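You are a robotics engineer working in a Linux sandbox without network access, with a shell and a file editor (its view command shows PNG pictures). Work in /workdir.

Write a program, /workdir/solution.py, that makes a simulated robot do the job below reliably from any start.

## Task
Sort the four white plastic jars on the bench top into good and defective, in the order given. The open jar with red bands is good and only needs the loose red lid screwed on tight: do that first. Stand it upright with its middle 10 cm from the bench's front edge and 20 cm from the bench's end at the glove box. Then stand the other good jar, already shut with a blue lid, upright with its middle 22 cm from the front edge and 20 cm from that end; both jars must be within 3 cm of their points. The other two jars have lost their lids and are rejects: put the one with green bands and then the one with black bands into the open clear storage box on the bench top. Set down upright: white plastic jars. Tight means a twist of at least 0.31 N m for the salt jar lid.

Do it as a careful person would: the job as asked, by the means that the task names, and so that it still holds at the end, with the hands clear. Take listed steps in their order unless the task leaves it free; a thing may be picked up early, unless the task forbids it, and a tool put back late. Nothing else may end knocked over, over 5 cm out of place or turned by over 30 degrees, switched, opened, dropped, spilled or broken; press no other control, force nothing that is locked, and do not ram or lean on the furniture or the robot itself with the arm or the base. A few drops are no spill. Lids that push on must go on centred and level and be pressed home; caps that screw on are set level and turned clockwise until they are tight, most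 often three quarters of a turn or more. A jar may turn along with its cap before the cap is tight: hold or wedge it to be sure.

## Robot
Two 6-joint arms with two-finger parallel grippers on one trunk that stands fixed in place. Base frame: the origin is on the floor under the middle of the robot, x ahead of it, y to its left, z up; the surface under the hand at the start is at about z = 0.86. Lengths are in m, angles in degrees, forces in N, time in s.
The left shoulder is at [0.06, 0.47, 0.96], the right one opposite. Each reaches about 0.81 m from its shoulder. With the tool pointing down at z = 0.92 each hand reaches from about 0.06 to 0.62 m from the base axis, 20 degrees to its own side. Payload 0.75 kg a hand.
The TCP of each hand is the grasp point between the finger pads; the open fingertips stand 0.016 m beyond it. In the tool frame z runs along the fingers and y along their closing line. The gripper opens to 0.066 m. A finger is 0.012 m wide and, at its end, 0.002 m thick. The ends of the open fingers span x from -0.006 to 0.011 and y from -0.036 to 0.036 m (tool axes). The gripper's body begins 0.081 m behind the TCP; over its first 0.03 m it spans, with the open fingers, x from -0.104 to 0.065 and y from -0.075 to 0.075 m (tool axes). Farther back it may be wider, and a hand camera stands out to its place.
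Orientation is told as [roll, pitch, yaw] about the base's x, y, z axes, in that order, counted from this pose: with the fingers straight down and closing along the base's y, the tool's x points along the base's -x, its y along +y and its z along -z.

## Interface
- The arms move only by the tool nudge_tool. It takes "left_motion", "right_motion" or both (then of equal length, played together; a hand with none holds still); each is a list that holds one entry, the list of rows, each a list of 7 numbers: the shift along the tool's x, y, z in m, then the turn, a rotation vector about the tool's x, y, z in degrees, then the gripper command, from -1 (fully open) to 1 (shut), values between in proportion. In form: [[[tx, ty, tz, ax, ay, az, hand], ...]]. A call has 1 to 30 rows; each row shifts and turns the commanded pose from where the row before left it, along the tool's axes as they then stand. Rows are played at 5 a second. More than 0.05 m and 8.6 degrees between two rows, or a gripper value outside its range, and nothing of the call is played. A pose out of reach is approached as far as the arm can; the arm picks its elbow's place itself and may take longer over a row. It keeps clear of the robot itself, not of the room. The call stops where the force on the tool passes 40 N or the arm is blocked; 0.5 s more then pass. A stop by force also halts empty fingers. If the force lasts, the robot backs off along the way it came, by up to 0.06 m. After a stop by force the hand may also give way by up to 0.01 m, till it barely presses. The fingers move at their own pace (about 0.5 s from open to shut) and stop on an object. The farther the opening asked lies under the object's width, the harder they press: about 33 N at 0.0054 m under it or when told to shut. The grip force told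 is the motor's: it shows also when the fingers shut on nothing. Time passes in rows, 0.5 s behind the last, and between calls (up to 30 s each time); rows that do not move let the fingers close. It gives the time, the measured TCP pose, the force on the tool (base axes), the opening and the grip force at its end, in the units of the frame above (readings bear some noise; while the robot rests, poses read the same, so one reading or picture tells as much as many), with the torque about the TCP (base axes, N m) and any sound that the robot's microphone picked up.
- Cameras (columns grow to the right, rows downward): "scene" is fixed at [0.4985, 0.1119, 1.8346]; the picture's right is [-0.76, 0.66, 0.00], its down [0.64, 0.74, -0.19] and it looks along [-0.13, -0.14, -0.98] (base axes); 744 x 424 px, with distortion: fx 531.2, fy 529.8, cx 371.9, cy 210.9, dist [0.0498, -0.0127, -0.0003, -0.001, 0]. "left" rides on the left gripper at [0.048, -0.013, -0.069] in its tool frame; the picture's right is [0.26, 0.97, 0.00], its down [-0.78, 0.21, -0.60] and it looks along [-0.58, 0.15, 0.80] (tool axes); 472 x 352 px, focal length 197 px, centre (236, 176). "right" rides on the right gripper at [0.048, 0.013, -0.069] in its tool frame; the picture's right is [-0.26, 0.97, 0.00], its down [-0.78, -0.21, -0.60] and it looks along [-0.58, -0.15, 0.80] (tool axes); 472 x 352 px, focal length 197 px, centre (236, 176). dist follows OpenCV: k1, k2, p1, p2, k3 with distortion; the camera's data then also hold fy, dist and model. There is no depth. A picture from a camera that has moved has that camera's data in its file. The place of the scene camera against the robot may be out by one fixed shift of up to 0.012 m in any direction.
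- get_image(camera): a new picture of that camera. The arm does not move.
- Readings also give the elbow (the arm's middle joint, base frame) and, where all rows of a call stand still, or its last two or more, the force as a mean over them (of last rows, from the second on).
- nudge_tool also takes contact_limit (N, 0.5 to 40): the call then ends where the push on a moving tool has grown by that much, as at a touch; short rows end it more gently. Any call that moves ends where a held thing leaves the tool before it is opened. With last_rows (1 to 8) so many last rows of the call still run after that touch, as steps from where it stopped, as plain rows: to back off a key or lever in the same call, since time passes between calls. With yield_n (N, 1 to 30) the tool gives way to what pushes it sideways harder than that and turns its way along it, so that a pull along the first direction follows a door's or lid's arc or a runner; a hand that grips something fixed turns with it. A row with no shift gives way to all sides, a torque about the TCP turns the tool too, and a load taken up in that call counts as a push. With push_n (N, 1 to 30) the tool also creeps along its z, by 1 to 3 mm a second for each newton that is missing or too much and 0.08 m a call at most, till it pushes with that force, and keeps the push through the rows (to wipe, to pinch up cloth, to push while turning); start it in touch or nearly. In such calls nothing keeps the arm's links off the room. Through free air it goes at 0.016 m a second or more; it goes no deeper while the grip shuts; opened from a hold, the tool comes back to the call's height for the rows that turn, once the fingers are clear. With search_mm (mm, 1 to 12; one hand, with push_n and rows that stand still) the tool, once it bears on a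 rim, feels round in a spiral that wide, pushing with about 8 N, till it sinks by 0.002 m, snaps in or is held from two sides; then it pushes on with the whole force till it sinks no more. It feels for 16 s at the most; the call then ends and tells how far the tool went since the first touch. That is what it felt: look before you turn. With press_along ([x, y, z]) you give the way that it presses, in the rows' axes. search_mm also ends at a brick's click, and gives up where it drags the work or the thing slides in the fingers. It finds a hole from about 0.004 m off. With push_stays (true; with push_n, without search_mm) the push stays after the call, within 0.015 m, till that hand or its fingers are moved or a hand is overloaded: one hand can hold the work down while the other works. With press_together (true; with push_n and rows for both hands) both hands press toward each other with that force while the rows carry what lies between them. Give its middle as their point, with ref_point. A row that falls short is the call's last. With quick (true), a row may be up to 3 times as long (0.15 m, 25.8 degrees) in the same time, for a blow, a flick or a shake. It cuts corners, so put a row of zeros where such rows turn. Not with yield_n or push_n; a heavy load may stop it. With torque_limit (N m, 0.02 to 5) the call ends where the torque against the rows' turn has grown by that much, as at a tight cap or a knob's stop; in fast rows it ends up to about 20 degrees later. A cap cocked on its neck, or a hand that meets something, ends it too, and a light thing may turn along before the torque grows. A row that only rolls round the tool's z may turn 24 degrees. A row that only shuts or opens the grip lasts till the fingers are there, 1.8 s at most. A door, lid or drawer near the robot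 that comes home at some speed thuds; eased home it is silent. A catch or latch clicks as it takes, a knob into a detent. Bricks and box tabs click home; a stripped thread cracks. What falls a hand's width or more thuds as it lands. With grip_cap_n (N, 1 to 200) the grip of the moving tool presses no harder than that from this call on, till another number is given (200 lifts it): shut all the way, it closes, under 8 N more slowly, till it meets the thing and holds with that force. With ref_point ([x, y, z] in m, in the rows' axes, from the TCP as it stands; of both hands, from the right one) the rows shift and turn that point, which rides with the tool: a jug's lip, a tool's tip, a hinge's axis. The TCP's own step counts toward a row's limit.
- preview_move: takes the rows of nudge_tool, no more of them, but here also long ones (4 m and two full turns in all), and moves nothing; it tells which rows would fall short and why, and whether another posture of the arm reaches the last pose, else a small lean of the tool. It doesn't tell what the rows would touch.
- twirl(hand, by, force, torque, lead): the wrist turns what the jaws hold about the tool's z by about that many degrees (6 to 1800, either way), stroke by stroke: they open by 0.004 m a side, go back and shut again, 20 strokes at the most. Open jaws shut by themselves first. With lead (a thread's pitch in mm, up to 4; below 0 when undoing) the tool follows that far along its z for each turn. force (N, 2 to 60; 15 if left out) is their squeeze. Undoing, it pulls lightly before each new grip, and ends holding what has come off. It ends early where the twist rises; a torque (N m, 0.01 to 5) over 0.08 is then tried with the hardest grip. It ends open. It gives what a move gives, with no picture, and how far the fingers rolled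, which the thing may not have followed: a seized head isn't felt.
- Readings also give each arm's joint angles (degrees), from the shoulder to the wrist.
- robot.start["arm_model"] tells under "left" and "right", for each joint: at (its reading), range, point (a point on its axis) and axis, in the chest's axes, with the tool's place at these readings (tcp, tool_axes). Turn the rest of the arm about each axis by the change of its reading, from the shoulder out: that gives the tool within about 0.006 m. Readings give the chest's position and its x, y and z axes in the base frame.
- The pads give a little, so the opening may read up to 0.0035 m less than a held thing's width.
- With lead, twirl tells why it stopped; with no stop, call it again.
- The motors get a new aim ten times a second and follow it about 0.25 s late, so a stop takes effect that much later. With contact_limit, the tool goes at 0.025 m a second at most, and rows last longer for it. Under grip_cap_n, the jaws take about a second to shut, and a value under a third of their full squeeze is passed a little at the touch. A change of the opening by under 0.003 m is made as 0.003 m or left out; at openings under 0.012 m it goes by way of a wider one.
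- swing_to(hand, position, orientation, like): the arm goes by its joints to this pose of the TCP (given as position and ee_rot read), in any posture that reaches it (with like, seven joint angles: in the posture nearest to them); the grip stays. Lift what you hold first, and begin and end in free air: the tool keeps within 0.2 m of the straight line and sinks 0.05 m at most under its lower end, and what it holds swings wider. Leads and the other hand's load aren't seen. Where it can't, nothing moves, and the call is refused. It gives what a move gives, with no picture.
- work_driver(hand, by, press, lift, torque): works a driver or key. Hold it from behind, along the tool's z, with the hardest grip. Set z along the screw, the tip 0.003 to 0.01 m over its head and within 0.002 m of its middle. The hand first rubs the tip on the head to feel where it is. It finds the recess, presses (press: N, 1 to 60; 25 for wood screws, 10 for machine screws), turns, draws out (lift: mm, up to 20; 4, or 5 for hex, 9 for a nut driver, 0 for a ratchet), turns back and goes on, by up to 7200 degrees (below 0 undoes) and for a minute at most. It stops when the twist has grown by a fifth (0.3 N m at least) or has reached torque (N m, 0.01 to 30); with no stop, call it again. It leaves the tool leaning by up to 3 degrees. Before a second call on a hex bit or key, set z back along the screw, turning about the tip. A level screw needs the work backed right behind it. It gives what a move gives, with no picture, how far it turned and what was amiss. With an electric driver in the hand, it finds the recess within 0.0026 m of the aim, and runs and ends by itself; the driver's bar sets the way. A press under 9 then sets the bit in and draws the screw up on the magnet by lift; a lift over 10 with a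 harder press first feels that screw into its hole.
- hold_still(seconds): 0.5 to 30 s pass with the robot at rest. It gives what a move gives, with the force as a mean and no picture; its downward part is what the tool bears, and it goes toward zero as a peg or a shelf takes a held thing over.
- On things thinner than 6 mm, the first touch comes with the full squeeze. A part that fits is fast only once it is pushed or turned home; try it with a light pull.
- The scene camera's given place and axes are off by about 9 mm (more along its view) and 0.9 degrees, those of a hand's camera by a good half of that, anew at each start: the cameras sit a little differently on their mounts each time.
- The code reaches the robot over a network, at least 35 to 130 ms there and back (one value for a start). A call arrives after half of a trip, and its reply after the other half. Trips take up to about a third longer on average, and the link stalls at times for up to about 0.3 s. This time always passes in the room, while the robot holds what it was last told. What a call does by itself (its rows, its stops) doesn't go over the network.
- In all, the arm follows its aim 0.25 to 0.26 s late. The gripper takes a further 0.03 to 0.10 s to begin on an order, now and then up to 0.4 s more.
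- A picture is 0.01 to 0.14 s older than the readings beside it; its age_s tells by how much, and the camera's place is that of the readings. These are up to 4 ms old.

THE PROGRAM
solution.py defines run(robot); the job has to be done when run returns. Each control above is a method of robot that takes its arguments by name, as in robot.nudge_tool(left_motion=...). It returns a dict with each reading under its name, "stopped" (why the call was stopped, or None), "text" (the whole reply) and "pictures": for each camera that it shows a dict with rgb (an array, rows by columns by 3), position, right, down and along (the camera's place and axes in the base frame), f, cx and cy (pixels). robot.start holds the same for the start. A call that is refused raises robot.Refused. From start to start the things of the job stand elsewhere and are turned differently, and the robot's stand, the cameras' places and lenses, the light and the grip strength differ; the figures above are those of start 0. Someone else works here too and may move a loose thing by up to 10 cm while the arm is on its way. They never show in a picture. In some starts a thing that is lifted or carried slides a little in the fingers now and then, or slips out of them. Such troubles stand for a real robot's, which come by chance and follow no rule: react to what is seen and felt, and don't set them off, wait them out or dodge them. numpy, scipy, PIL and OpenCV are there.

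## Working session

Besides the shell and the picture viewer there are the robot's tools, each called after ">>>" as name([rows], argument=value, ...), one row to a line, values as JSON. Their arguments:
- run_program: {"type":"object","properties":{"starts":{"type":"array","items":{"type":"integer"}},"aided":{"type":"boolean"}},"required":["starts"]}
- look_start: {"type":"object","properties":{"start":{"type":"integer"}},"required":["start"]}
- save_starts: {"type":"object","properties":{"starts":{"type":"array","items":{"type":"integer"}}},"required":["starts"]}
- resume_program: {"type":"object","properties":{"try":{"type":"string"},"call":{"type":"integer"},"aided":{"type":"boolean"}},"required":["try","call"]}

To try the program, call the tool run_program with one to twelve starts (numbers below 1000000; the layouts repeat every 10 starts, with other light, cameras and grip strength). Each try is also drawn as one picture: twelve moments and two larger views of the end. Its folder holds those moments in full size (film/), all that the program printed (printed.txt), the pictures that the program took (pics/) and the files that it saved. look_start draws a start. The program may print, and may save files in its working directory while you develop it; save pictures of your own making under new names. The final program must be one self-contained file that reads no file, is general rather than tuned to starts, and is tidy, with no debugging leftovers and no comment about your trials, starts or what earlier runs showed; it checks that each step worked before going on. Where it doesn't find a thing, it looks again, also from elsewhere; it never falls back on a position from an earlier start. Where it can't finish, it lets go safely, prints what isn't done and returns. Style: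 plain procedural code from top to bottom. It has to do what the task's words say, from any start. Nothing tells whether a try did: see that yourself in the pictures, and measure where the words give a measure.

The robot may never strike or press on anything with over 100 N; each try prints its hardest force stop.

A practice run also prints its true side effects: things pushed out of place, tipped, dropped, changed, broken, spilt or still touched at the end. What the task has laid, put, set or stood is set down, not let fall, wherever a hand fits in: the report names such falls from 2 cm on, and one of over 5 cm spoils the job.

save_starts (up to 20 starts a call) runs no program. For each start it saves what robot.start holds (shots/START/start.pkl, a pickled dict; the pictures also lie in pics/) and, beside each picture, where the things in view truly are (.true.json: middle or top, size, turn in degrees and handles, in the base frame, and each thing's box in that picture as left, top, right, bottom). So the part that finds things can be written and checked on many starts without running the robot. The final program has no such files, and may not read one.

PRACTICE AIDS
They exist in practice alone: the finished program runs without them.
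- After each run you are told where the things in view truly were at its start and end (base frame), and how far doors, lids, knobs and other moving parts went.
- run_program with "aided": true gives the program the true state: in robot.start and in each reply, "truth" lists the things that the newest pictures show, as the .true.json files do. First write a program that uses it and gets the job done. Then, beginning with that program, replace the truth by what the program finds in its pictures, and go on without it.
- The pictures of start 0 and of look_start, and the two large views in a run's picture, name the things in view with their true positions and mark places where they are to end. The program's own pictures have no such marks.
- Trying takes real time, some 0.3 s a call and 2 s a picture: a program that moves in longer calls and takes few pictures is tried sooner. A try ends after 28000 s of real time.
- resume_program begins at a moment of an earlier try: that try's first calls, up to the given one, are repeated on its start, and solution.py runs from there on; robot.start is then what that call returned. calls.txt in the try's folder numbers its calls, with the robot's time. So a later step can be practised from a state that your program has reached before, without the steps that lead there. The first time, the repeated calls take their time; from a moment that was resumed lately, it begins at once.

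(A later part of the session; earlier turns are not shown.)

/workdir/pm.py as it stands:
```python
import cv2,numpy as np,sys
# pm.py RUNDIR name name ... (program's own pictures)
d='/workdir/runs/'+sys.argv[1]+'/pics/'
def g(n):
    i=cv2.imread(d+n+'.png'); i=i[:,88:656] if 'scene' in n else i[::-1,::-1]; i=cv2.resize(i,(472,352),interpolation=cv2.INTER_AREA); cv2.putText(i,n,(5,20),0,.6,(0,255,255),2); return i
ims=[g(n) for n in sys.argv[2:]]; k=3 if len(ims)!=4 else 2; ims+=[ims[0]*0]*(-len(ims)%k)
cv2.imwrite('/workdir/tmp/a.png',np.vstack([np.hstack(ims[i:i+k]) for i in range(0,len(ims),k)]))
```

>>> run_program(starts=[600,601,602,603,604,605,606,607,608,609])

```text
start 600: the program ran to its end; ended at 527 s after 495 calls; force stops 0; side effects: none; picture: runs/044_start600/film.png
truly, at the start (base frame, m): salt jar middle [0.401, 0.108, 0.906], turned 127.0 degrees; front strip of the bench top [0.42, -0.6, 0.86], turned -90.0 degrees; alumina jar middle [0.581, 0.082, 0.906], turned -171.0 degrees; zirconia jar middle [0.599, -0.058, 0.906], turned -111.0 degrees; top storage box middle [0.454, -0.302, 0.911], turned 176.0 degrees; carbon black jar middle [0.427, -0.072, 0.906], turned 33.0 degrees; salt jar lid middle [0.375, 0.01, 0.868], turned -90.0 degrees; alumina jar lid middle [0.581, 0.082, 0.948], turned -171.0 degrees; teaspoon middle [0.59, -0.47, 0.867], turned -86.0 degrees; airlock door clamp middle [0.693, 0.095, 1.1], turned to -0.0 degrees (shut 0.0, open 90.0)
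truly, at the end (base frame, m): salt jar middle [0.383, 0.248, 0.906], turned 128.0 degrees; alumina jar middle [0.504, 0.247, 0.906], turned -121.0 degrees; zirconia jar middle [0.472, -0.257, 0.91], turned 180.0 degrees; top storage box middle [0.454, -0.302, 0.911], turned 176.0 degrees; carbon black jar middle [0.452, -0.347, 0.91], turned 11.0 degrees; salt jar lid middle [0.383, 0.248, 0.949], turned 10.0 degrees; alumina jar lid middle [0.504, 0.247, 0.948], turned -121.0 degrees
truly, parts that move: airlock door clamp turns from 0 (shut) to 90 (open) degrees: -0 at the start, -0 to -0 on the way, -0 at the end; argon refill valve turns from 0 (shut) to 90 (open) degrees: -0 at the start, -0 to -0 on the way, -0 at the end; box lamp button slides from 0 (shut) to 2 (open) mm: -0 at the start, -0 to -0 on the way, -0 at the end; vacuum valve turns from 0 (shut) to 90 (open) degrees: -0 at the start, -0 to -0 on the way, -0 at the end; vacuum pump button slides from 0 (shut) to 2 (open) mm: -0 at the start, -0 to -0 on the way, -0 at the end; airlock door turns from 0 (shut) to 100 (open) degrees: 0 at the start, 0 to 0 on the way, 0 at the end; balance tare button slides from 0 (shut) to 2 (open) mm: -0 at the start, -0 to -0 on the way, -0 at the end; balance left door slides from 0 (shut) to 150 (open) mm: 0 at the start, 0 to 0 on the way, 0 at the end
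Trouble: the jar with black bands has been moved.
Done.

start 601: the program ran to its end; ended at 463 s after 324 calls; force stops 0; side effects: salt jar/cap tipped; picture: runs/044_start601/film.png
truly, at the start (base frame, m): salt jar middle [0.316, 0.092, 0.906], turned -176.0 degrees; front strip of the bench top [0.37, -0.5, 0.86], turned -90.0 degrees; alumina jar middle [0.515, 0.073, 0.906], turned -114.0 degrees; zirconia jar middle [0.513, -0.062, 0.906], turned -71.0 degrees; top storage box middle [0.342, -0.296, 0.911], turned 24.0 degrees; carbon black jar middle [0.355, -0.083, 0.906], turned -105.0 degrees; alumina jar lid middle [0.515, 0.073, 0.948], turned -114.0 degrees; salt jar lid middle [0.29, 0.0, 0.868], turned -90.0 degrees; airlock door clamp middle [0.643, 0.195, 1.1], turned to -0.0 degrees (shut 0.0, open 90.0); sponge middle [0.56, 0.18, 0.876]; teaspoon middle [0.54, -0.37, 0.867], turned -86.0 degrees; argon refill valve middle [0.633, 0.347, 1.025], turned to -0.0 degrees (shut 0.0, open 90.0); marker pen middle [0.55, 0.34, 0.869], turned -82.0 degrees; balance tare button middle [0.652, -0.4, 0.917], slid to -0.0 (shut 0.0, open 0.002)
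truly, at the end (base frame, m): salt jar middle [0.316, 0.093, 0.906], turned -176.0 degrees; front strip of the bench top [0.37, -0.5, 0.86], turned -90.0 degrees; alumina jar middle [0.515, 0.073, 0.906], turned -114.0 degrees; zirconia jar middle [0.513, -0.062, 0.906], turned -71.0 degrees; top storage box middle [0.342, -0.296, 0.911], turned 24.0 degrees; carbon black jar middle [0.355, -0.083, 0.906], turned -105.0 degrees; salt jar lid middle [0.39, -0.021, 0.868], turned 158.0 degrees; alumina jar lid middle [0.515, 0.073, 0.948], turned -114.0 degrees
truly, parts that move: airlock door clamp turns from 0 (shut) to 90 (open) degrees: -0 at the start, -0 to -0 on the way, -0 at the end; argon refill valve turns from 0 (shut) to 90 (open) degrees: -0 at the start, -0 to -0 on the way, -0 at the end; balance tare button slides from 0 (shut) to 2 (open) mm: -0 at the start, -0 to -0 on the way, -0 at the end; box lamp button slides from 0 (shut) to 2 (open) mm: -0 at the start, -0 to -0 on the way, -0 at the end; vacuum valve turns from 0 (shut) to 90 (open) degrees: -0 at the start, -0 to -0 on the way, -0 at the end; vacuum pump button slides from 0 (shut) to 2 (open) mm: -0 at the start, -0 to -0 on the way, -0 at the end
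Lost sight of the jar with red bands.
Lost sight of the jar with red bands.
Lost sight of the jar with red bands.
Lost sight of the jar with red bands.
Lost sight of the jar with red bands.
Not done: screwing the red lid on tight; standing the jar with red bands on its point; standing the jar with the blue lid on its point; putting the jar with green bands into the box; putting the jar with black bands into the box.

start 602: the program ran to its end; ended at 450 s after 422 calls; force stops 0; side effects: none; picture: runs/044_start602/film.png
truly, at the start (base frame, m): salt jar middle [0.38, 0.015, 0.906], turned -90.0 degrees; front strip of the bench top [0.42, -0.6, 0.86], turned -90.0 degrees; alumina jar middle [0.552, -0.022, 0.906], turned 55.0 degrees; zirconia jar middle [0.538, -0.147, 0.906], turned -94.0 degrees; top storage box middle [0.412, -0.4, 0.911], turned 9.0 degrees; carbon black jar middle [0.396, -0.16, 0.906], turned 7.0 degrees; salt jar lid middle [0.34, -0.065, 0.868], turned -90.0 degrees; alumina jar lid middle [0.552, -0.022, 0.948], turned 55.0 degrees; airlock door clamp middle [0.693, 0.095, 1.1], turned to -0.0 degrees (shut 0.0, open 90.0); sponge middle [0.61, 0.115, 0.876]
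truly, at the end (base frame, m): salt jar middle [0.38, 0.246, 0.906], turned -92.0 degrees; front strip of the bench top [0.42, -0.6, 0.86], turned -90.0 degrees; alumina jar middle [0.5, 0.245, 0.906], turned 56.0 degrees; zirconia jar middle [0.421, -0.354, 0.91], turned -97.0 degrees; top storage box middle [0.412, -0.4, 0.911], turned 9.0 degrees; carbon black jar middle [0.404, -0.447, 0.91], turned 7.0 degrees; salt jar lid middle [0.38, 0.246, 0.949], turned 68.0 degrees; alumina jar lid middle [0.5, 0.245, 0.948], turned 56.0 degrees
truly, parts that move: airlock door clamp turns from 0 (shut) to 90 (open) degrees: -0 at the start, -0 to -0 on the way, -0 at the end; argon refill valve turns from 0 (shut) to 90 (open) degrees: -0 at the start, -0 to -0 on the way, -0 at the end; box lamp button slides from 0 (shut) to 2 (open) mm: -0 at the start, -0 to -0 on the way, -0 at the end; vacuum valve turns from 0 (shut) to 90 (open) degrees: -0 at the start, -0 to -0 on the way, -0 at the end; vacuum pump button slides from 0 (shut) to 2 (open) mm: -0 at the start, -0 to -0 on the way, -0 at the end; airlock door turns from 0 (shut) to 100 (open) degrees: 0 at the start, 0 to 0 on the way, 0 at the end; balance tare button slides from 0 (shut) to 2 (open) mm: -0 at the start, -0 to -0 on the way, -0 at the end; balance left door slides from 0 (shut) to 150 (open) mm: 0 at the start, 0 to 0 on the way, 0 at the end
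Done.

start 603: the program ran to its end; ended at 372 s after 334 calls; force stops 0; side effects: none; picture: runs/044_start603/film.png
truly, at the start (base frame, m): salt jar middle [0.385, 0.126, 0.906], turned 118.0 degrees; front strip of the bench top [0.42, -0.55, 0.86], turned -90.0 degrees; alumina jar middle [0.541, 0.096, 0.906], turned -33.0 degrees; zirconia jar middle [0.537, -0.053, 0.906], turned -177.0 degrees; top storage box middle [0.396, -0.299, 0.911], turned 109.0 degrees; carbon black jar middle [0.382, -0.084, 0.906], turned -131.0 degrees; salt jar lid middle [0.34, 0.027, 0.868], turned -90.0 degrees; alumina jar lid middle [0.541, 0.096, 0.948], turned -33.0 degrees; airlock door clamp middle [0.693, 0.145, 1.1], turned to -0.0 degrees (shut 0.0, open 90.0); sponge middle [0.61, 0.207, 0.876]; argon refill valve middle [0.683, 0.297, 1.025], turned to -0.0 degrees (shut 0.0, open 90.0); marker pen middle [0.6, 0.367, 0.869], turned -82.0 degrees
truly, at the end (base frame, m): salt jar middle [0.382, 0.298, 0.906], turned 118.0 degrees; alumina jar middle [0.502, 0.299, 0.906], turned -33.0 degrees; zirconia jar middle [0.464, -0.26, 0.91], turned -178.0 degrees; top storage box middle [0.396, -0.299, 0.911], turned 109.0 degrees; carbon black jar middle [0.35, -0.298, 0.91], turned -131.0 degrees; salt jar lid middle [0.382, 0.298, 0.949], turned 10.0 degrees; alumina jar lid middle [0.502, 0.299, 0.948], turned -33.0 degrees
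truly, parts that move: airlock door clamp turns from 0 (shut) to 90 (open) degrees: -0 at the start, -0 to -0 on the way, -0 at the end; argon refill valve turns from 0 (shut) to 90 (open) degrees: -0 at the start, -0 to -0 on the way, -0 at the end; box lamp button slides from 0 (shut) to 2 (open) mm: -0 at the start, -0 to -0 on the way, -0 at the end; vacuum valve turns from 0 (shut) to 90 (open) degrees: -0 at the start, -0 to -0 on the way, -0 at the end; vacuum pump button slides from 0 (shut) to 2 (open) mm: -0 at the start, -0 to -0 on the way, -0 at the end; airlock door turns from 0 (shut) to 100 (open) degrees: 0 at the start, 0 to 0 on the way, 0 at the end; balance tare button slides from 0 (shut) to 2 (open) mm: -0 at the start, -0 to -0 on the way, -0 at the end; balance left door slides from 0 (shut) to 150 (open) mm: 0 at the start, 0 to 0 on the way, 0 at the end
Done.

start 604: the program ran to its end; ended at 353 s after 336 calls; force stops 0; side effects: none; picture: runs/044_start604/film.png
truly, at the start (base frame, m): salt jar middle [0.348, 0.051, 0.906], turned -4.0 degrees; front strip of the bench top [0.37, -0.6, 0.86], turned -90.0 degrees; alumina jar middle [0.513, 0.028, 0.906], turned -12.0 degrees; zirconia jar middle [0.498, -0.108, 0.906], turned -78.0 degrees; top storage box middle [0.333, -0.363, 0.911], turned -144.0 degrees; carbon black jar middle [0.35, -0.146, 0.906], turned -90.0 degrees; salt jar lid middle [0.29, -0.046, 0.868], turned -90.0 degrees; alumina jar lid middle [0.513, 0.028, 0.948], turned -12.0 degrees; airlock door clamp middle [0.643, 0.095, 1.1], turned to -0.0 degrees (shut 0.0, open 90.0); sponge middle [0.56, 0.134, 0.876]; argon refill valve middle [0.633, 0.247, 1.025], turned to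 -0.0 degrees (shut 0.0, open 90.0); marker pen middle [0.55, 0.294, 0.869], turned -82.0 degrees
truly, at the end (base frame, m): salt jar middle [0.333, 0.249, 0.906], turned -5.0 degrees; front strip of the bench top [0.37, -0.6, 0.86], turned -90.0 degrees; alumina jar middle [0.451, 0.251, 0.906], turned 78.0 degrees; zirconia jar middle [0.373, -0.39, 0.91], turned -77.0 degrees; top storage box middle [0.333, -0.363, 0.911], turned -144.0 degrees; carbon black jar middle [0.307, -0.327, 0.91], turned -100.0 degrees; salt jar lid middle [0.333, 0.249, 0.949], turned 30.0 degrees; alumina jar lid middle [0.451, 0.251, 0.948], turned 78.0 degrees
truly, parts that move: airlock door clamp turns from 0 (shut) to 90 (open) degrees: -0 at the start, -0 to -0 on the way, -0 at the end; argon refill valve turns from 0 (shut) to 90 (open) degrees: -0 at the start, -0 to -0 on the way, -0 at the end; box lamp button slides from 0 (shut) to 2 (open) mm: -0 at the start, -0 to -0 on the way, -0 at the end; vacuum valve turns from 0 (shut) to 90 (open) degrees: -0 at the start, -0 to -0 on the way, -0 at the end; vacuum pump button slides from 0 (shut) to 2 (open) mm: -0 at the start, -0 to -0 on the way, -0 at the end; airlock door turns from 0 (shut) to 100 (open) degrees: 0 at the start, 0 to 0 on the way, 0 at the end; balance tare button slides from 0 (shut) to 2 (open) mm: -0 at the start, -0 to -0 on the way, -0 at the end; balance left door slides from 0 (shut) to 150 (open) mm: 0 at the start, 0 to 0 on the way, 0 at the end
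Done.

start 605: the program ran to its end; ended at 374 s after 352 calls; force stops 0; side effects: none; picture: runs/044_start605/film.png
truly, at the start (base frame, m): salt jar middle [0.395, 0.095, 0.906], turned 139.0 degrees; front strip of the bench top [0.37, -0.6, 0.86], turned -90.0 degrees; alumina jar middle [0.575, 0.072, 0.906], turned -127.0 degrees; zirconia jar middle [0.576, -0.071, 0.906], turned -153.0 degrees; top storage box middle [0.377, -0.314, 0.911], turned -24.0 degrees; carbon black jar middle [0.399, -0.092, 0.906], turned 127.0 degrees; salt jar lid middle [0.348, 0.01, 0.868], turned -90.0 degrees; alumina jar lid middle [0.575, 0.072, 0.948], turned -127.0 degrees; airlock door clamp middle [0.643, 0.095, 1.1], turned to -0.0 degrees (shut 0.0, open 90.0); argon refill valve middle [0.633, 0.247, 1.025], turned to -0.0 degrees (shut 0.0, open 90.0)
truly, at the end (base frame, m): salt jar middle [0.33, 0.245, 0.906], turned 138.0 degrees; front strip of the bench top [0.37, -0.6, 0.86], turned -90.0 degrees; alumina jar middle [0.449, 0.246, 0.906], turned -67.0 degrees; zirconia jar middle [0.361, -0.355, 0.91], turned 168.0 degrees; top storage box middle [0.377, -0.314, 0.911], turned -24.0 degrees; carbon black jar middle [0.395, -0.272, 0.91], turned 107.0 degrees; salt jar lid middle [0.33, 0.245, 0.949], turned 8.0 degrees; alumina jar lid middle [0.449, 0.246, 0.948], turned -67.0 degrees
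truly, parts that move: airlock door clamp turns from 0 (shut) to 90 (open) degrees: -0 at the start, -0 to -0 on the way, -0 at the end; argon refill valve turns from 0 (shut) to 90 (open) degrees: -0 at the start, -0 to -0 on the way, -0 at the end; box lamp button slides from 0 (shut) to 2 (open) mm: -0 at the start, -0 to -0 on the way, -0 at the end; vacuum valve turns from 0 (shut) to 90 (open) degrees: -0 at the start, -0 to -0 on the way, -0 at the end; vacuum pump button slides from 0 (shut) to 2 (open) mm: -0 at the start, -0 to -0 on the way, -0 at the end; airlock door turns from 0 (shut) to 100 (open) degrees: 0 at the start, 0 to 0 on the way, 0 at the end; balance tare button slides from 0 (shut) to 2 (open) mm: -0 at the start, -0 to -0 on the way, -0 at the end; balance left door slides from 0 (shut) to 150 (open) mm: 0 at the start, 0 to 0 on the way, 0 at the end
Done.

start 606: the program ran to its end; ended at 486 s after 465 calls; force stops 0; side effects: none; picture: runs/044_start606/film.png
truly, at the start (base frame, m): salt jar middle [0.465, -0.029, 0.906], turned 161.0 degrees; front strip of the bench top [0.52, -0.6, 0.86], turned -90.0 degrees; alumina jar middle [0.654, -0.064, 0.906], turned 149.0 degrees; zirconia jar middle [0.683, -0.2, 0.906], turned -48.0 degrees; top storage box middle [0.501, -0.414, 0.911], turned -53.0 degrees; carbon black jar middle [0.49, -0.224, 0.906], turned -174.0 degrees; salt jar lid middle [0.44, -0.117, 0.868], turned -90.0 degrees; alumina jar lid middle [0.654, -0.064, 0.948], turned 149.0 degrees
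truly, at the end (base frame, m): salt jar middle [0.479, 0.249, 0.906], turned 162.0 degrees; front strip of the bench top [0.52, -0.6, 0.86], turned -90.0 degrees; alumina jar middle [0.598, 0.25, 0.906], turned 159.0 degrees; zirconia jar middle [0.554, -0.358, 0.91], turned -8.0 degrees; top storage box middle [0.501, -0.414, 0.911], turned -53.0 degrees; carbon black jar middle [0.476, -0.454, 0.91], turned 176.0 degrees; salt jar lid middle [0.479, 0.249, 0.949], turned 19.0 degrees
truly, parts that move: airlock door clamp turns from 0 (shut) to 90 (open) degrees: -0 at the start, -0 to -0 on the way, -0 at the end; argon refill valve turns from 0 (shut) to 90 (open) degrees: -0 at the start, -0 to -0 on the way, -0 at the end; box lamp button slides from 0 (shut) to 2 (open) mm: -0 at the start, -0 to -0 on the way, -0 at the end; vacuum valve turns from 0 (shut) to 90 (open) degrees: -0 at the start, -0 to -0 on the way, -0 at the end; vacuum pump button slides from 0 (shut) to 2 (open) mm: -0 at the start, -0 to -0 on the way, -0 at the end; airlock door turns from 0 (shut) to 100 (open) degrees: 0 at the start, 0 to 0 on the way, 0 at the end; balance tare button slides from 0 (shut) to 2 (open) mm: -0 at the start, -0 to -0 on the way, -0 at the end; balance left door slides from 0 (shut) to 150 (open) mm: 0 at the start, 0 to 0 on the way, 0 at the end
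Done.

start 607: the program ran to its end; ended at 420 s after 366 calls; force stops 0; side effects: none; picture: runs/044_start607/film.png
truly, at the start (base frame, m): salt jar middle [0.431, 0.19, 0.906], turned 25.0 degrees; front strip of the bench top [0.37, -0.5, 0.86], turned -90.0 degrees; alumina jar middle [0.609, 0.154, 0.906], turned -14.0 degrees; zirconia jar middle [0.584, 0.044, 0.906], turned -127.0 degrees; top storage box middle [0.428, -0.154, 0.911], turned 80.0 degrees; carbon black jar middle [0.441, 0.022, 0.906], turned 106.0 degrees; salt jar lid middle [0.385, 0.11, 0.868], turned -90.0 degrees; airlock door clamp middle [0.643, 0.195, 1.1], turned to -0.0 degrees (shut 0.0, open 90.0); alumina jar lid middle [0.609, 0.154, 0.948], turned -14.0 degrees; teaspoon middle [0.54, -0.37, 0.867], turned -86.0 degrees; argon refill valve middle [0.633, 0.347, 1.025], turned to -0.0 degrees (shut 0.0, open 90.0); balance tare button middle [0.652, -0.4, 0.917], slid to -0.0 (shut 0.0, open 0.002)
truly, at the end (base frame, m): salt jar middle [0.333, 0.351, 0.906], turned 25.0 degrees; front strip of the bench top [0.37, -0.5, 0.86], turned -90.0 degrees; alumina jar middle [0.451, 0.351, 0.906], turned 66.0 degrees; zirconia jar middle [0.476, -0.148, 0.91], turned -119.0 degrees; top storage box middle [0.428, -0.154, 0.911], turned 80.0 degrees; carbon black jar middle [0.384, -0.145, 0.91], turned 125.0 degrees; salt jar lid middle [0.333, 0.351, 0.949], turned 10.0 degrees; alumina jar lid middle [0.451, 0.351, 0.948], turned 66.0 degrees
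truly, parts that move: airlock door clamp turns from 0 (shut) to 90 (open) degrees: -0 at the start, -0 to -0 on the way, -0 at the end; argon refill valve turns from 0 (shut) to 90 (open) degrees: -0 at the start, -0 to -0 on the way, -0 at the end; balance tare button slides from 0 (shut) to 2 (open) mm: -0 at the start, -0 to -0 on the way, -0 at the end; box lamp button slides from 0 (shut) to 2 (open) mm: -0 at the start, -0 to -0 on the way, -0 at the end; vacuum valve turns from 0 (shut) to 90 (open) degrees: -0 at the start, -0 to -0 on the way, -0 at the end; vacuum pump button slides from 0 (shut) to 2 (open) mm: -0 at the start, -0 to -0 on the way, -0 at the end; airlock door turns from 0 (shut) to 100 (open) degrees: 0 at the start, 0 to 0 on the way, 0 at the end; balance left door slides from 0 (shut) to 150 (open) mm: 0 at the start, 0 to 0 on the way, 0 at the end
Done.

start 608: the program ran to its end; ended at 422 s after 391 calls; force stops 0; side effects: none; picture: runs/044_start608/film.png
truly, at the start (base frame, m): salt jar middle [0.42, 0.195, 0.906], turned 80.0 degrees; front strip of the bench top [0.37, -0.5, 0.86], turned -90.0 degrees; alumina jar middle [0.592, 0.177, 0.906], turned 118.0 degrees; zirconia jar middle [0.625, 0.019, 0.906], turned -156.0 degrees; top storage box middle [0.355, -0.239, 0.911], turned -3.0 degrees; carbon black jar middle [0.443, 0.008, 0.906], turned -99.0 degrees; salt jar lid middle [0.376, 0.11, 0.868], turned -90.0 degrees; airlock door clamp middle [0.643, 0.195, 1.1], turned to -0.0 degrees (shut 0.0, open 90.0); alumina jar lid middle [0.592, 0.177, 0.948], turned 118.0 degrees; teaspoon middle [0.54, -0.37, 0.867], turned -86.0 degrees; argon refill valve middle [0.633, 0.347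, 1.025], turned to -0.0 degrees (shut 0.0, open 90.0); balance tare button middle [0.652, -0.4, 0.917], slid to -0.0 (shut 0.0, open 0.002)
truly, at the end (base frame, m): salt jar middle [0.329, 0.351, 0.906], turned 80.0 degrees; alumina jar middle [0.449, 0.353, 0.906], turned 178.0 degrees; zirconia jar middle [0.373, -0.202, 0.91], turned -176.0 degrees; top storage box middle [0.355, -0.239, 0.911], turned -3.0 degrees; carbon black jar middle [0.355, -0.282, 0.91], turned -149.0 degrees; salt jar lid middle [0.329, 0.351, 0.949], turned 10.0 degrees; alumina jar lid middle [0.449, 0.353, 0.948], turned 178.0 degrees
truly, parts that move: airlock door clamp turns from 0 (shut) to 90 (open) degrees: -0 at the start, -0 to -0 on the way, -0 at the end; argon refill valve turns from 0 (shut) to 90 (open) degrees: -0 at the start, -0 to -0 on the way, -0 at the end; balance tare button slides from 0 (shut) to 2 (open) mm: -0 at the start, -0 to -0 on the way, -0 at the end; box lamp button slides from 0 (shut) to 2 (open) mm: -0 at the start, -0 to -0 on the way, -0 at the end; vacuum valve turns from 0 (shut) to 90 (open) degrees: -0 at the start, -0 to -0 on the way, -0 at the end; vacuum pump button slides from 0 (shut) to 2 (open) mm: -0 at the start, -0 to -0 on the way, -0 at the end; airlock door turns from 0 (shut) to 100 (open) degrees: 0 at the start, 0 to 0 on the way, 0 at the end; balance left door slides from 0 (shut) to 150 (open) mm: 0 at the start, 0 to 0 on the way, 0 at the end
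Trouble: the jar with green bands has been moved.
Done.

start 609: the program ran to its end; ended at 374 s after 332 calls; force stops 0; side effects: none; picture: runs/044_start609/film.png
truly, at the start (base frame, m): salt jar middle [0.344, 0.125, 0.906], turned 82.0 degrees; front strip of the bench top [0.37, -0.5, 0.86], turned -90.0 degrees; alumina jar middle [0.522, 0.091, 0.906], turned -101.0 degrees; zirconia jar middle [0.519, -0.036, 0.906], turned 43.0 degrees; top storage box middle [0.367, -0.199, 0.911], turned -80.0 degrees; carbon black jar middle [0.35, -0.029, 0.906], turned -8.0 degrees; salt jar lid middle [0.29, 0.044, 0.868], turned -90.0 degrees; alumina jar lid middle [0.522, 0.091, 0.948], turned -101.0 degrees; airlock door clamp middle [0.643, 0.195, 1.1], turned to -0.0 degrees (shut 0.0, open 90.0); sponge middle [0.56, 0.224, 0.876]; teaspoon middle [0.54, -0.37, 0.867], turned -86.0 degrees; argon refill valve middle [0.633, 0.347, 1.025], turned to -0.0 degrees (shut 0.0, open 90.0); marker pen middle [0.55, 0.384, 0.869], turned -82.0 degrees; balance tare button middle [0.652, -0.4, 0.917], slid to -0.0 (shut 0.0, open 0.002)
truly, at the end (base frame, m): salt jar middle [0.329, 0.349, 0.906], turned 78.0 degrees; front strip of the bench top [0.37, -0.5, 0.86], turned -90.0 degrees; alumina jar middle [0.451, 0.347, 0.906], turned -71.0 degrees; zirconia jar middle [0.409, -0.176, 0.91], turned 85.0 degrees; top storage box middle [0.367, -0.199, 0.911], turned -80.0 degrees; carbon black jar middle [0.322, -0.208, 0.91], turned -8.0 degrees; salt jar lid middle [0.329, 0.349, 0.949], turned 7.0 degrees; alumina jar lid middle [0.451, 0.347, 0.948], turned -71.0 degrees
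truly, parts that move: airlock door clamp turns from 0 (shut) to 90 (open) degrees: -0 at the start, -0 to -0 on the way, -0 at the end; argon refill valve turns from 0 (shut) to 90 (open) degrees: -0 at the start, -0 to -0 on the way, -0 at the end; balance tare button slides from 0 (shut) to 2 (open) mm: -0 at the start, -0 to -0 on the way, -0 at the end; box lamp button slides from 0 (shut) to 2 (open) mm: -0 at the start, -0 to -0 on the way, -0 at the end; vacuum valve turns from 0 (shut) to 90 (open) degrees: -0 at the start, -0 to -0 on the way, -0 at the end; vacuum pump button slides from 0 (shut) to 2 (open) mm: -0 at the start, -0 to -0 on the way, -0 at the end; airlock door turns from 0 (shut) to 100 (open) degrees: 0 at the start, 0 to 0 on the way, 0 at the end
Done.
```

```bash
cd /workdir; ls runs/044_start601/pics | grep png | head -42 | tr '\n' ' '; echo; awk '{print $1,$2,$4}' runs/044_start601/calls.txt | sed -n 45,135p | awk '{printf "%s:%s:%s ",$1,$2,substr($3,1,3)}'
```

```text
000_left.png 000_right.png 000_scene.png 006_scene.png 010_left.png 014_left.png 019_left.png 023_left.png 028_left.png 034_right.png 038_right.png 042_right.png 047_right.png 053_left.png 054_scene.png 063_left.png 076_scene.png 077_scene.png 078_left.png 084_scene.png 085_scene.png 086_left.png 101_left.png 102_scene.png 106_scene.png 110_left.png 115_left.png 118_left.png 123_left.png 129_right.png 132_right.png 137_right.png 142_right.png 149_right.png 157_right.png 166_right.png 167_scene.png 176_scene.png 180_left.png 184_left.png 188_left.png 192_left.png 
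45:55.0:get 46:55.7:get 47:57.2:nud 48:58.2:nud 49:59.2:nud 50:60.1:nud 51:61.1:nud 52:61.9:nud 53:63.0:hol 54:63.0:get 55:64.7:nud 56:65.7:nud 57:66.7:nud 58:67.6:nud 59:68.4:nud 60:69.8:nud 61:70.8:nud 62:71.8:nud 63:72.5:nud 64:73.6:hol 65:73.7:get 66:73.8:get 67:74.0:get 68:77.5:nud 69:78.3:nud 70:79.1:nud 71:80.1:hol 72:80.2:get 73:80.3:get 74:80.6:get 75:82.0:nud 76:83.0:nud 77:83.8:nud 78:84.5:nud 79:85.3:nud 80:86.1:nud 81:86.9:nud 82:88.0:nud 83:89.7:nud 84:90.9:nud 85:92.7:nud 86:93.8:hol 87:93.8:get 88:94.2:get 89:95.5:swi 90:96.6:swi 91:97.7:hol 92:97.7:get 93:99.2:swi 94:100.3:swi 95:101.4:hol 96:101.5:get 97:103.0:swi 98:104.5:swi 99:105.5:hol 100:105.6:get 101:107.1:swi 102:108.2:hol 103:108.3:get 104:110.0:swi 105:111.6:swi 106:112.7:hol 107:112.8:get 108:114.8:swi 109:115.9:swi 110:117.1:swi 111:118.1:hol 112:118.2:get 113:119.9:swi 114:121.0:hol 115:121.1:get 116:122.7:swi 117:124.2:swi 118:125.3:hol 119:125.4:get 120:126.9:swi 121:128.4:swi 122:129.5:hol 123:129.5:get 124:131.1:swi 125:162.8:swi 126:164.6:swi 127:166.3:swi 128:167.4:hol 129:167.4:get 130:168.7:nud 131:169.7:nud 132:170.7:nud 133:171.6:nud 134:172.4:nud 135:173.5:hol 
```

```bash
cd /workdir; python3 pm.py 044_start601 063_left 078_left 086_left 085_scene 101_left 102_scene
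```

```text
(no output)
```

View /workdir/tmp/a.png

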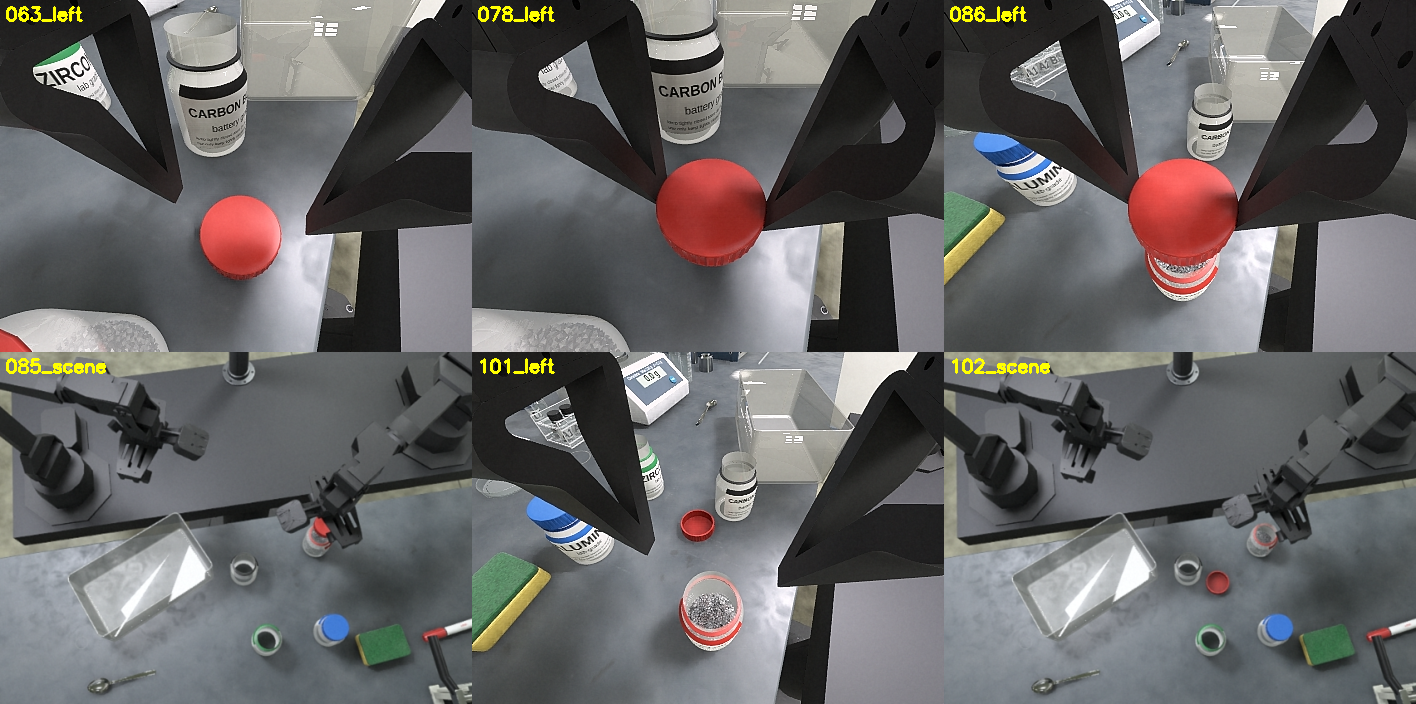

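```bash
cd /workdir; cat > solution.py <<'EOF'
import numpy as np
def run(robot):
    def show(tag,h):
        r=robot.get_image(camera="left"); out=[]
        for t in r.get("truth",[]):
            if t["name"] in("salt jar","salt jar lid"): out.append((t["centre"],t["tilt"],t["yaw"]))
        print(tag,out,h["left_position"],h["left_ee_rot"],h["left_opening"],h["left_grasp_force"],h["left_force"])
    s=robot.start; show("start",s); o=s["left_opening"]
    for d in (-0.0005,0.0027,0.02):
        g=max(-1,1-2*(o+d)/0.066); h=robot.nudge_tool(left_motion=[[[0,0,0,0,0,0,g]]*3],grip_cap_n=200); show(d,h)
EOF
```

```text
(no output)
```

>>> resume_program(try="044_start601", call=81, aided=true)

```text
start 601: the program ran to its end; ended at 91 s after 7 calls; force stops 0; side effects: salt jar/cap tipped; picture: runs/045_start601/film.png
truly, at the start (base frame, m): salt jar middle [0.316, 0.092, 0.906], turned -176.0 degrees; front strip of the bench top [0.37, -0.5, 0.86], turned -90.0 degrees; alumina jar middle [0.515, 0.073, 0.906], turned -114.0 degrees; zirconia jar middle [0.513, -0.062, 0.906], turned -71.0 degrees; top storage box middle [0.342, -0.296, 0.911], turned 24.0 degrees; carbon black jar middle [0.355, -0.083, 0.906], turned -105.0 degrees; alumina jar lid middle [0.515, 0.073, 0.948], turned -114.0 degrees; salt jar lid middle [0.29, 0.0, 0.868], turned -90.0 degrees; airlock door clamp middle [0.643, 0.195, 1.1], turned to -0.0 degrees (shut 0.0, open 90.0); sponge middle [0.56, 0.18, 0.876]; teaspoon middle [0.54, -0.37, 0.867], turned -86.0 degrees; argon refill valve middle [0.633, 0.347, 1.025], turned to -0.0 degrees (shut 0.0, open 90.0); marker pen middle [0.55, 0.34, 0.869], turned -82.0 degrees; balance tare button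 middle [0.652, -0.4, 0.917], slid to -0.0 (shut 0.0, open 0.002)
truly, at the end (base frame, m): salt jar middle [0.316, 0.093, 0.906], turned -176.0 degrees; front strip of the bench top [0.37, -0.5, 0.86], turned -90.0 degrees; alumina jar middle [0.515, 0.073, 0.906], turned -114.0 degrees; zirconia jar middle [0.513, -0.062, 0.906], turned -71.0 degrees; top storage box middle [0.342, -0.296, 0.911], turned 24.0 degrees; carbon black jar middle [0.355, -0.083, 0.906], turned -105.0 degrees; salt jar lid middle [0.362, -0.016, 0.868], turned 147.0 degrees; alumina jar lid middle [0.515, 0.073, 0.948], turned -114.0 degrees; sponge middle [0.56, 0.18, 0.876]; marker pen middle [0.55, 0.34, 0.869], turned -82.0 degrees; airlock door clamp middle [0.643, 0.195, 1.1], turned to -0.0 degrees (shut 0.0, open 90.0); argon refill valve middle [0.633, 0.347, 1.025], turned to -0.0 degrees (shut 0.0, open 90.0); box lamp button middle [0.657, 0.347, 0.925], slid to -0.0 (shut 0.0, open 0.002)
truly, parts that move: airlock door clamp turns from 0 (shut) to 90 (open) degrees: -0 at the start, -0 to -0 on the way, -0 at the end; argon refill valve turns from 0 (shut) to 90 (open) degrees: -0 at the start, -0 to -0 on the way, -0 at the end; balance tare button slides from 0 (shut) to 2 (open) mm: -0 at the start, -0 to -0 on the way, -0 at the end; box lamp button slides from 0 (shut) to 2 (open) mm: -0 at the start, -0 to -0 on the way, -0 at the end; vacuum valve turns from 0 (shut) to 90 (open) degrees: -0 at the start, -0 to -0 on the way, -0 at the end; vacuum pump button slides from 0 (shut) to 2 (open) mm: -0 at the start, -0 to -0 on the way, -0 at the end
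start [([0.316, 0.092, 0.907], 0, -176.0), ([0.316, 0.093, 0.954], 7, -89.0)] [0.3178, 0.1002, 0.9683] [-4.8, 0.8, -78.7] 0.0497 26.4 [-5.2, 3.7, 0.5]
-0.0005 [([0.316, 0.092, 0.907], 0, -177.0), ([0.316, 0.093, 0.954], 7, -89.0)] [0.3179, 0.1002, 0.9683] [-4.8, 0.8, -78.7] 0.0504 4.6 [-3.4, 4.3, 1.2]
0.0027 [([0.316, 0.093, 0.906], 0, -176.0), ([0.362, -0.016, 0.868], 180, 147.0)] [0.318, 0.1003, 0.9681] [-4.8, 0.9, -78.7] 0.0526 0.2 [-3.3, 3.7, -0.6]
0.02 [([0.316, 0.093, 0.906], 0, -176.0), ([0.362, -0.016, 0.868], 180, 147.0)] [0.3181, 0.1004, 0.968] [-4.8, 0.9, -78.7] 0.0659 0.1 [-4.2, 4.0, 0.2]
```

```bash
cd /workdir; grep -h "sink lid True" runs/039_start5*/dbg.txt runs/043*/dbg.txt runs/033*/dbg.txt | awk -F'->' '{print $2}' | awk -F'[][]' '{split($2,a," "); split($4,b," "); printf "%s@%s ", a[3], b[3]}' ; echo; cat > solution.py <<'EOF'
import numpy as np
def run(robot):
    def show(tag,h):
        r=robot.get_image(camera="left"); out=[]
        for t in r.get("truth",[]):
            if t["name"] in("salt jar","salt jar lid"): out.append((t["centre"],t["tilt"]))
        print(tag,out,h["left_position"],h["left_opening"],h["left_force"])
    s=robot.start; show("start",s); o=s["left_opening"]
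    for k in range(4):
        h=robot.nudge_tool(left_motion=[[[0,0,0.001,0,0,0,1]]*2]); show("down",h)
    h=robot.nudge_tool(left_motion=[[[0,0,-0.002,0,0,0,1]]*3]); show("up",h)
    for d in (-0.0005,0.0027):
        g=max(-1,1-2*(o+d)/0.066); h=robot.nudge_tool(left_motion=[[[0,0,0,0,0,0,g]]*3],grip_cap_n=200); show(d,h)
EOF
```

```text
-0.4@948.0 2.1@942.0 3.2@948.0 2.5@942.0 -2.7@948.0 1.7@942.0 0.7@948.0 1.3@942.0 -0.2@948.0 1.3@942.0 -2.1@948.0 2.4@942.0 -4.1@948.0 1.7@942.0 1.5@858.0 -1.5@948.0 2.2@942.0 1.7@948.0 2.3@942.0 0.8@948.0 2.0@942.0 -2.5@948.0 2.4@942.0 -1.2@948.0 0.8@942.0 -3.3@948.0 2.3@942.0 0.7@948.0 2.7@942.0 2.5@948.0 4.9@942.0 -0.4@948.0 2.2@942.0 3.0@948.0 2.4@948.0 2.4@948.0 -2.9@948.0 0.9@942.0 -3.9@948.0 2.1@942.0 2.1@948.0 4.3@942.0 -1.1@948.0 3.2@942.0 1.9@858.0 -2.4@948.0 1.7@942.0 0.2@948.0 2.5@942.0 0.7@948.0 2.1@942.0 -3.6@948.0 2.2@942.0 
```

>>> resume_program(try="044_start601", call=81, aided=true)

```text
start 601: the program ran to its end; ended at 96 s after 15 calls; force stops 0; side effects: salt jar/cap is still touched; picture: runs/046_start601/film.png
truly, at the start (base frame, m): salt jar middle [0.316, 0.092, 0.906], turned -176.0 degrees; front strip of the bench top [0.37, -0.5, 0.86], turned -90.0 degrees; alumina jar middle [0.515, 0.073, 0.906], turned -114.0 degrees; zirconia jar middle [0.513, -0.062, 0.906], turned -71.0 degrees; top storage box middle [0.342, -0.296, 0.911], turned 24.0 degrees; carbon black jar middle [0.355, -0.083, 0.906], turned -105.0 degrees; alumina jar lid middle [0.515, 0.073, 0.948], turned -114.0 degrees; salt jar lid middle [0.29, 0.0, 0.868], turned -90.0 degrees; airlock door clamp middle [0.643, 0.195, 1.1], turned to -0.0 degrees (shut 0.0, open 90.0); sponge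 middle [0.56, 0.18, 0.876]; teaspoon middle [0.54, -0.37, 0.867], turned -86.0 degrees; argon refill valve middle [0.633, 0.347, 1.025], turned to -0.0 degrees (shut 0.0, open 90.0); marker pen middle [0.55, 0.34, 0.869], turned -82.0 degrees; balance tare button middle [0.652, -0.4, 0.917], slid to -0.0 (shut 0.0, open 0.002)
truly, at the end (base frame, m): salt jar middle [0.317, 0.092, 0.907], turned -175.0 degrees; front strip of the bench top [0.37, -0.5, 0.86], turned -90.0 degrees; alumina jar middle [0.515, 0.073, 0.906], turned -114.0 degrees; zirconia jar middle [0.513, -0.062, 0.906], turned -71.0 degrees; top storage box middle [0.342, -0.296, 0.911], turned 24.0 degrees; carbon black jar middle [0.355, -0.083, 0.906], turned -105.0 degrees; salt jar lid middle [0.317, 0.092, 0.952], turned -90.0 degrees; alumina jar lid middle [0.515, 0.073, 0.948], turned -114.0 degrees; sponge middle [0.56, 0.18, 0.876]; marker pen middle [0.55, 0.34, 0.869], turned -82.0 degrees; airlock door clamp middle [0.643, 0.195, 1.1], turned to -0.0 degrees (shut 0.0, open 90.0); argon refill valve middle [0.633, 0.347, 1.025], turned to -0.0 degrees (shut 0.0, open 90.0); box lamp button middle [0.657, 0.347, 0.925], slid to -0.0 (shut 0.0, open 0.002)
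truly, parts that move: airlock door clamp turns from 0 (shut) to 90 (open) degrees: -0 at the start, -0 to -0 on the way, -0 at the end; argon refill valve turns from 0 (shut) to 90 (open) degrees: -0 at the start, -0 to -0 on the way, -0 at the end; balance tare button slides from 0 (shut) to 2 (open) mm: -0 at the start, -0 to -0 on the way, -0 at the end; box lamp button slides from 0 (shut) to 2 (open) mm: -0 at the start, -0 to -0 on the way, -0 at the end
start [([0.316, 0.092, 0.907], 0), ([0.316, 0.093, 0.954], 7)] [0.3178, 0.1002, 0.9683] 0.0497 [-5.2, 3.7, 0.5]
down [([0.316, 0.092, 0.907], 0), ([0.316, 0.093, 0.954], 7)] [0.3178, 0.1002, 0.9683] 0.0497 [0.1, -1.4, 6.3]
down [([0.316, 0.092, 0.906], 0), ([0.316, 0.093, 0.954], 7)] [0.3181, 0.1, 0.9681] 0.0497 [8.3, -8.9, 13.4]
down [([0.317, 0.092, 0.906], 0), ([0.317, 0.092, 0.953], 5)] [0.3187, 0.0989, 0.9673] 0.0497 [7.7, -9.4, 15.3]
down [([0.317, 0.091, 0.907], 1), ([0.316, 0.091, 0.952], 1)] [0.3186, 0.0983, 0.966] 0.0497 [9.7, -11.7, 17.3]
up [([0.317, 0.092, 0.907], 1), ([0.316, 0.092, 0.952], 1)] [0.3181, 0.099, 0.9661] 0.0497 [0.2, 0.6, 1.6]
-0.0005 [([0.317, 0.092, 0.907], 1), ([0.316, 0.092, 0.952], 1)] [0.3181, 0.0991, 0.966] 0.0504 [3.9, -6.6, 7.1]
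0.0027 [([0.317, 0.092, 0.907], 0), ([0.317, 0.092, 0.952], 0)] [0.3181, 0.0993, 0.9658] 0.0526 [2.2, -1.5, 2.3]
```

```bash
cd /workdir; cat > solution.py <<'EOF'
import numpy as np
def run(robot):
    s=robot.start; hand=min(("left","right"),key=lambda h:s[h+"_opening"])
    def show(tag,h):
        r=robot.get_image(camera=hand); out=[]
        for t in r.get("truth",[]):
            if t["name"] in("salt jar","salt jar lid"): out.append((t["centre"],t["tilt"]))
        print(tag,out,h[hand+"_position"],h[hand+"_force"])
    show("start",s); o=s[hand+"_opening"]
    from scipy.spatial.transform import Rotation as R
    down=(R.from_euler("xyz",s[hand+"_ee_rot"],degrees=True).as_matrix()@np.diag([-1,1,-1])).T@[0,0,-1]
    def go(d,g=1,n=1): return robot.nudge_tool(**{hand+"_motion":[[[*map(float,down*d),0,0,0,g]]*n]})
    for k in range(4): show("down",go(0.0025))
    show("up",go(-0.015))
    for d in (-0.0005,0.0027): show(d,go(0,1-2*(o+d)/0.066,3))
EOF
```

```text
(no output)
```

>>> resume_program(try="044_start601", call=80, aided=true)

```text
start 601: the program ran to its end; ended at 94 s after 15 calls; force stops 0; side effects: none; picture: runs/047_start601/film.png
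truly, at the start (base frame, m): salt jar middle [0.316, 0.092, 0.906], turned -176.0 degrees; front strip of the bench top [0.37, -0.5, 0.86], turned -90.0 degrees; alumina jar middle [0.515, 0.073, 0.906], turned -114.0 degrees; zirconia jar middle [0.513, -0.062, 0.906], turned -71.0 degrees; top storage box middle [0.342, -0.296, 0.911], turned 24.0 degrees; carbon black jar middle [0.355, -0.083, 0.906], turned -105.0 degrees; alumina jar lid middle [0.515, 0.073, 0.948], turned -114.0 degrees; salt jar lid middle [0.29, 0.0, 0.868], turned -90.0 degrees; airlock door clamp middle [0.643, 0.195, 1.1], turned to -0.0 degrees (shut 0.0, open 90.0); sponge middle [0.56, 0.18, 0.876]; teaspoon middle [0.54, -0.37, 0.867], turned -86.0 degrees; argon refill valve middle [0.633, 0.347, 1.025], turned to -0.0 degrees (shut 0.0, open 90.0); marker pen middle [0.55, 0.34, 0.869], turned -82.0 degrees; balance tare button middle [0.652, -0.4, 0.917], slid to -0.0 (shut 0.0, open 0.002)
truly, at the end (base frame, m): salt jar middle [0.315, 0.096, 0.906], turned -176.0 degrees; front strip of the bench top [0.37, -0.5, 0.86], turned -90.0 degrees; alumina jar middle [0.515, 0.073, 0.906], turned -114.0 degrees; zirconia jar middle [0.513, -0.062, 0.906], turned -71.0 degrees; top storage box middle [0.342, -0.296, 0.911], turned 24.0 degrees; carbon black jar middle [0.355, -0.083, 0.906], turned -105.0 degrees; salt jar lid middle [0.315, 0.096, 0.951], turned -90.0 degrees; alumina jar lid middle [0.515, 0.073, 0.948], turned -114.0 degrees; sponge middle [0.56, 0.18, 0.876]; marker pen middle [0.55, 0.34, 0.869], turned -82.0 degrees; airlock door clamp middle [0.643, 0.195, 1.1], turned to -0.0 degrees (shut 0.0, open 90.0); argon refill valve middle [0.633, 0.347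, 1.025], turned to -0.0 degrees (shut 0.0, open 90.0); box lamp button middle [0.657, 0.347, 0.925], slid to -0.0 (shut 0.0, open 0.002)
truly, parts that move: airlock door clamp turns from 0 (shut) to 90 (open) degrees: -0 at the start, -0 to -0 on the way, -0 at the end; argon refill valve turns from 0 (shut) to 90 (open) degrees: -0 at the start, -0 to -0 on the way, -0 at the end; balance tare button slides from 0 (shut) to 2 (open) mm: -0 at the start, -0 to -0 on the way, -0 at the end; box lamp button slides from 0 (shut) to 2 (open) mm: -0 at the start, -0 to -0 on the way, -0 at the end; vacuum valve turns from 0 (shut) to 90 (open) degrees: -0 at the start, -0 to -0 on the way, -0 at the end; vacuum pump button slides from 0 (shut) to 2 (open) mm: -0 at the start, -0 to -0 on the way, -0 at the end
start [([0.316, 0.092, 0.907], 0), ([0.316, 0.093, 0.954], 8)] [0.3177, 0.1004, 0.9685] [3.1, -7.3, 15.5]
down [([0.317, 0.092, 0.907], 1), ([0.316, 0.093, 0.952], 2)] [0.3184, 0.0997, 0.9667] [4.6, -8.3, 16.9]
down [([0.317, 0.092, 0.907], 1), ([0.316, 0.092, 0.952], 1)] [0.3182, 0.099, 0.9662] [4.3, -6.4, 20.2]
down [([0.317, 0.091, 0.907], 1), ([0.316, 0.091, 0.952], 1)] [0.3188, 0.0982, 0.966] [8.8, -12.6, 23.7]
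down [([0.317, 0.091, 0.907], 1), ([0.317, 0.091, 0.952], 1)] [0.319, 0.0978, 0.9659] [8.0, -11.4, 26.6]
up [([0.315, 0.095, 0.907], 0), ([0.315, 0.095, 0.952], 1)] [0.3167, 0.101, 0.966] [-10.5, 13.7, -0.6]
-0.0005 [([0.314, 0.096, 0.907], 0), ([0.314, 0.095, 0.952], 0)] [0.3164, 0.1017, 0.9659] [-8.5, 12.8, 0.5]
0.0027 [([0.315, 0.096, 0.906], 0), ([0.315, 0.096, 0.951], 0)] [0.3161, 0.1021, 0.9627] [-10.5, 13.9, -3.7]
```

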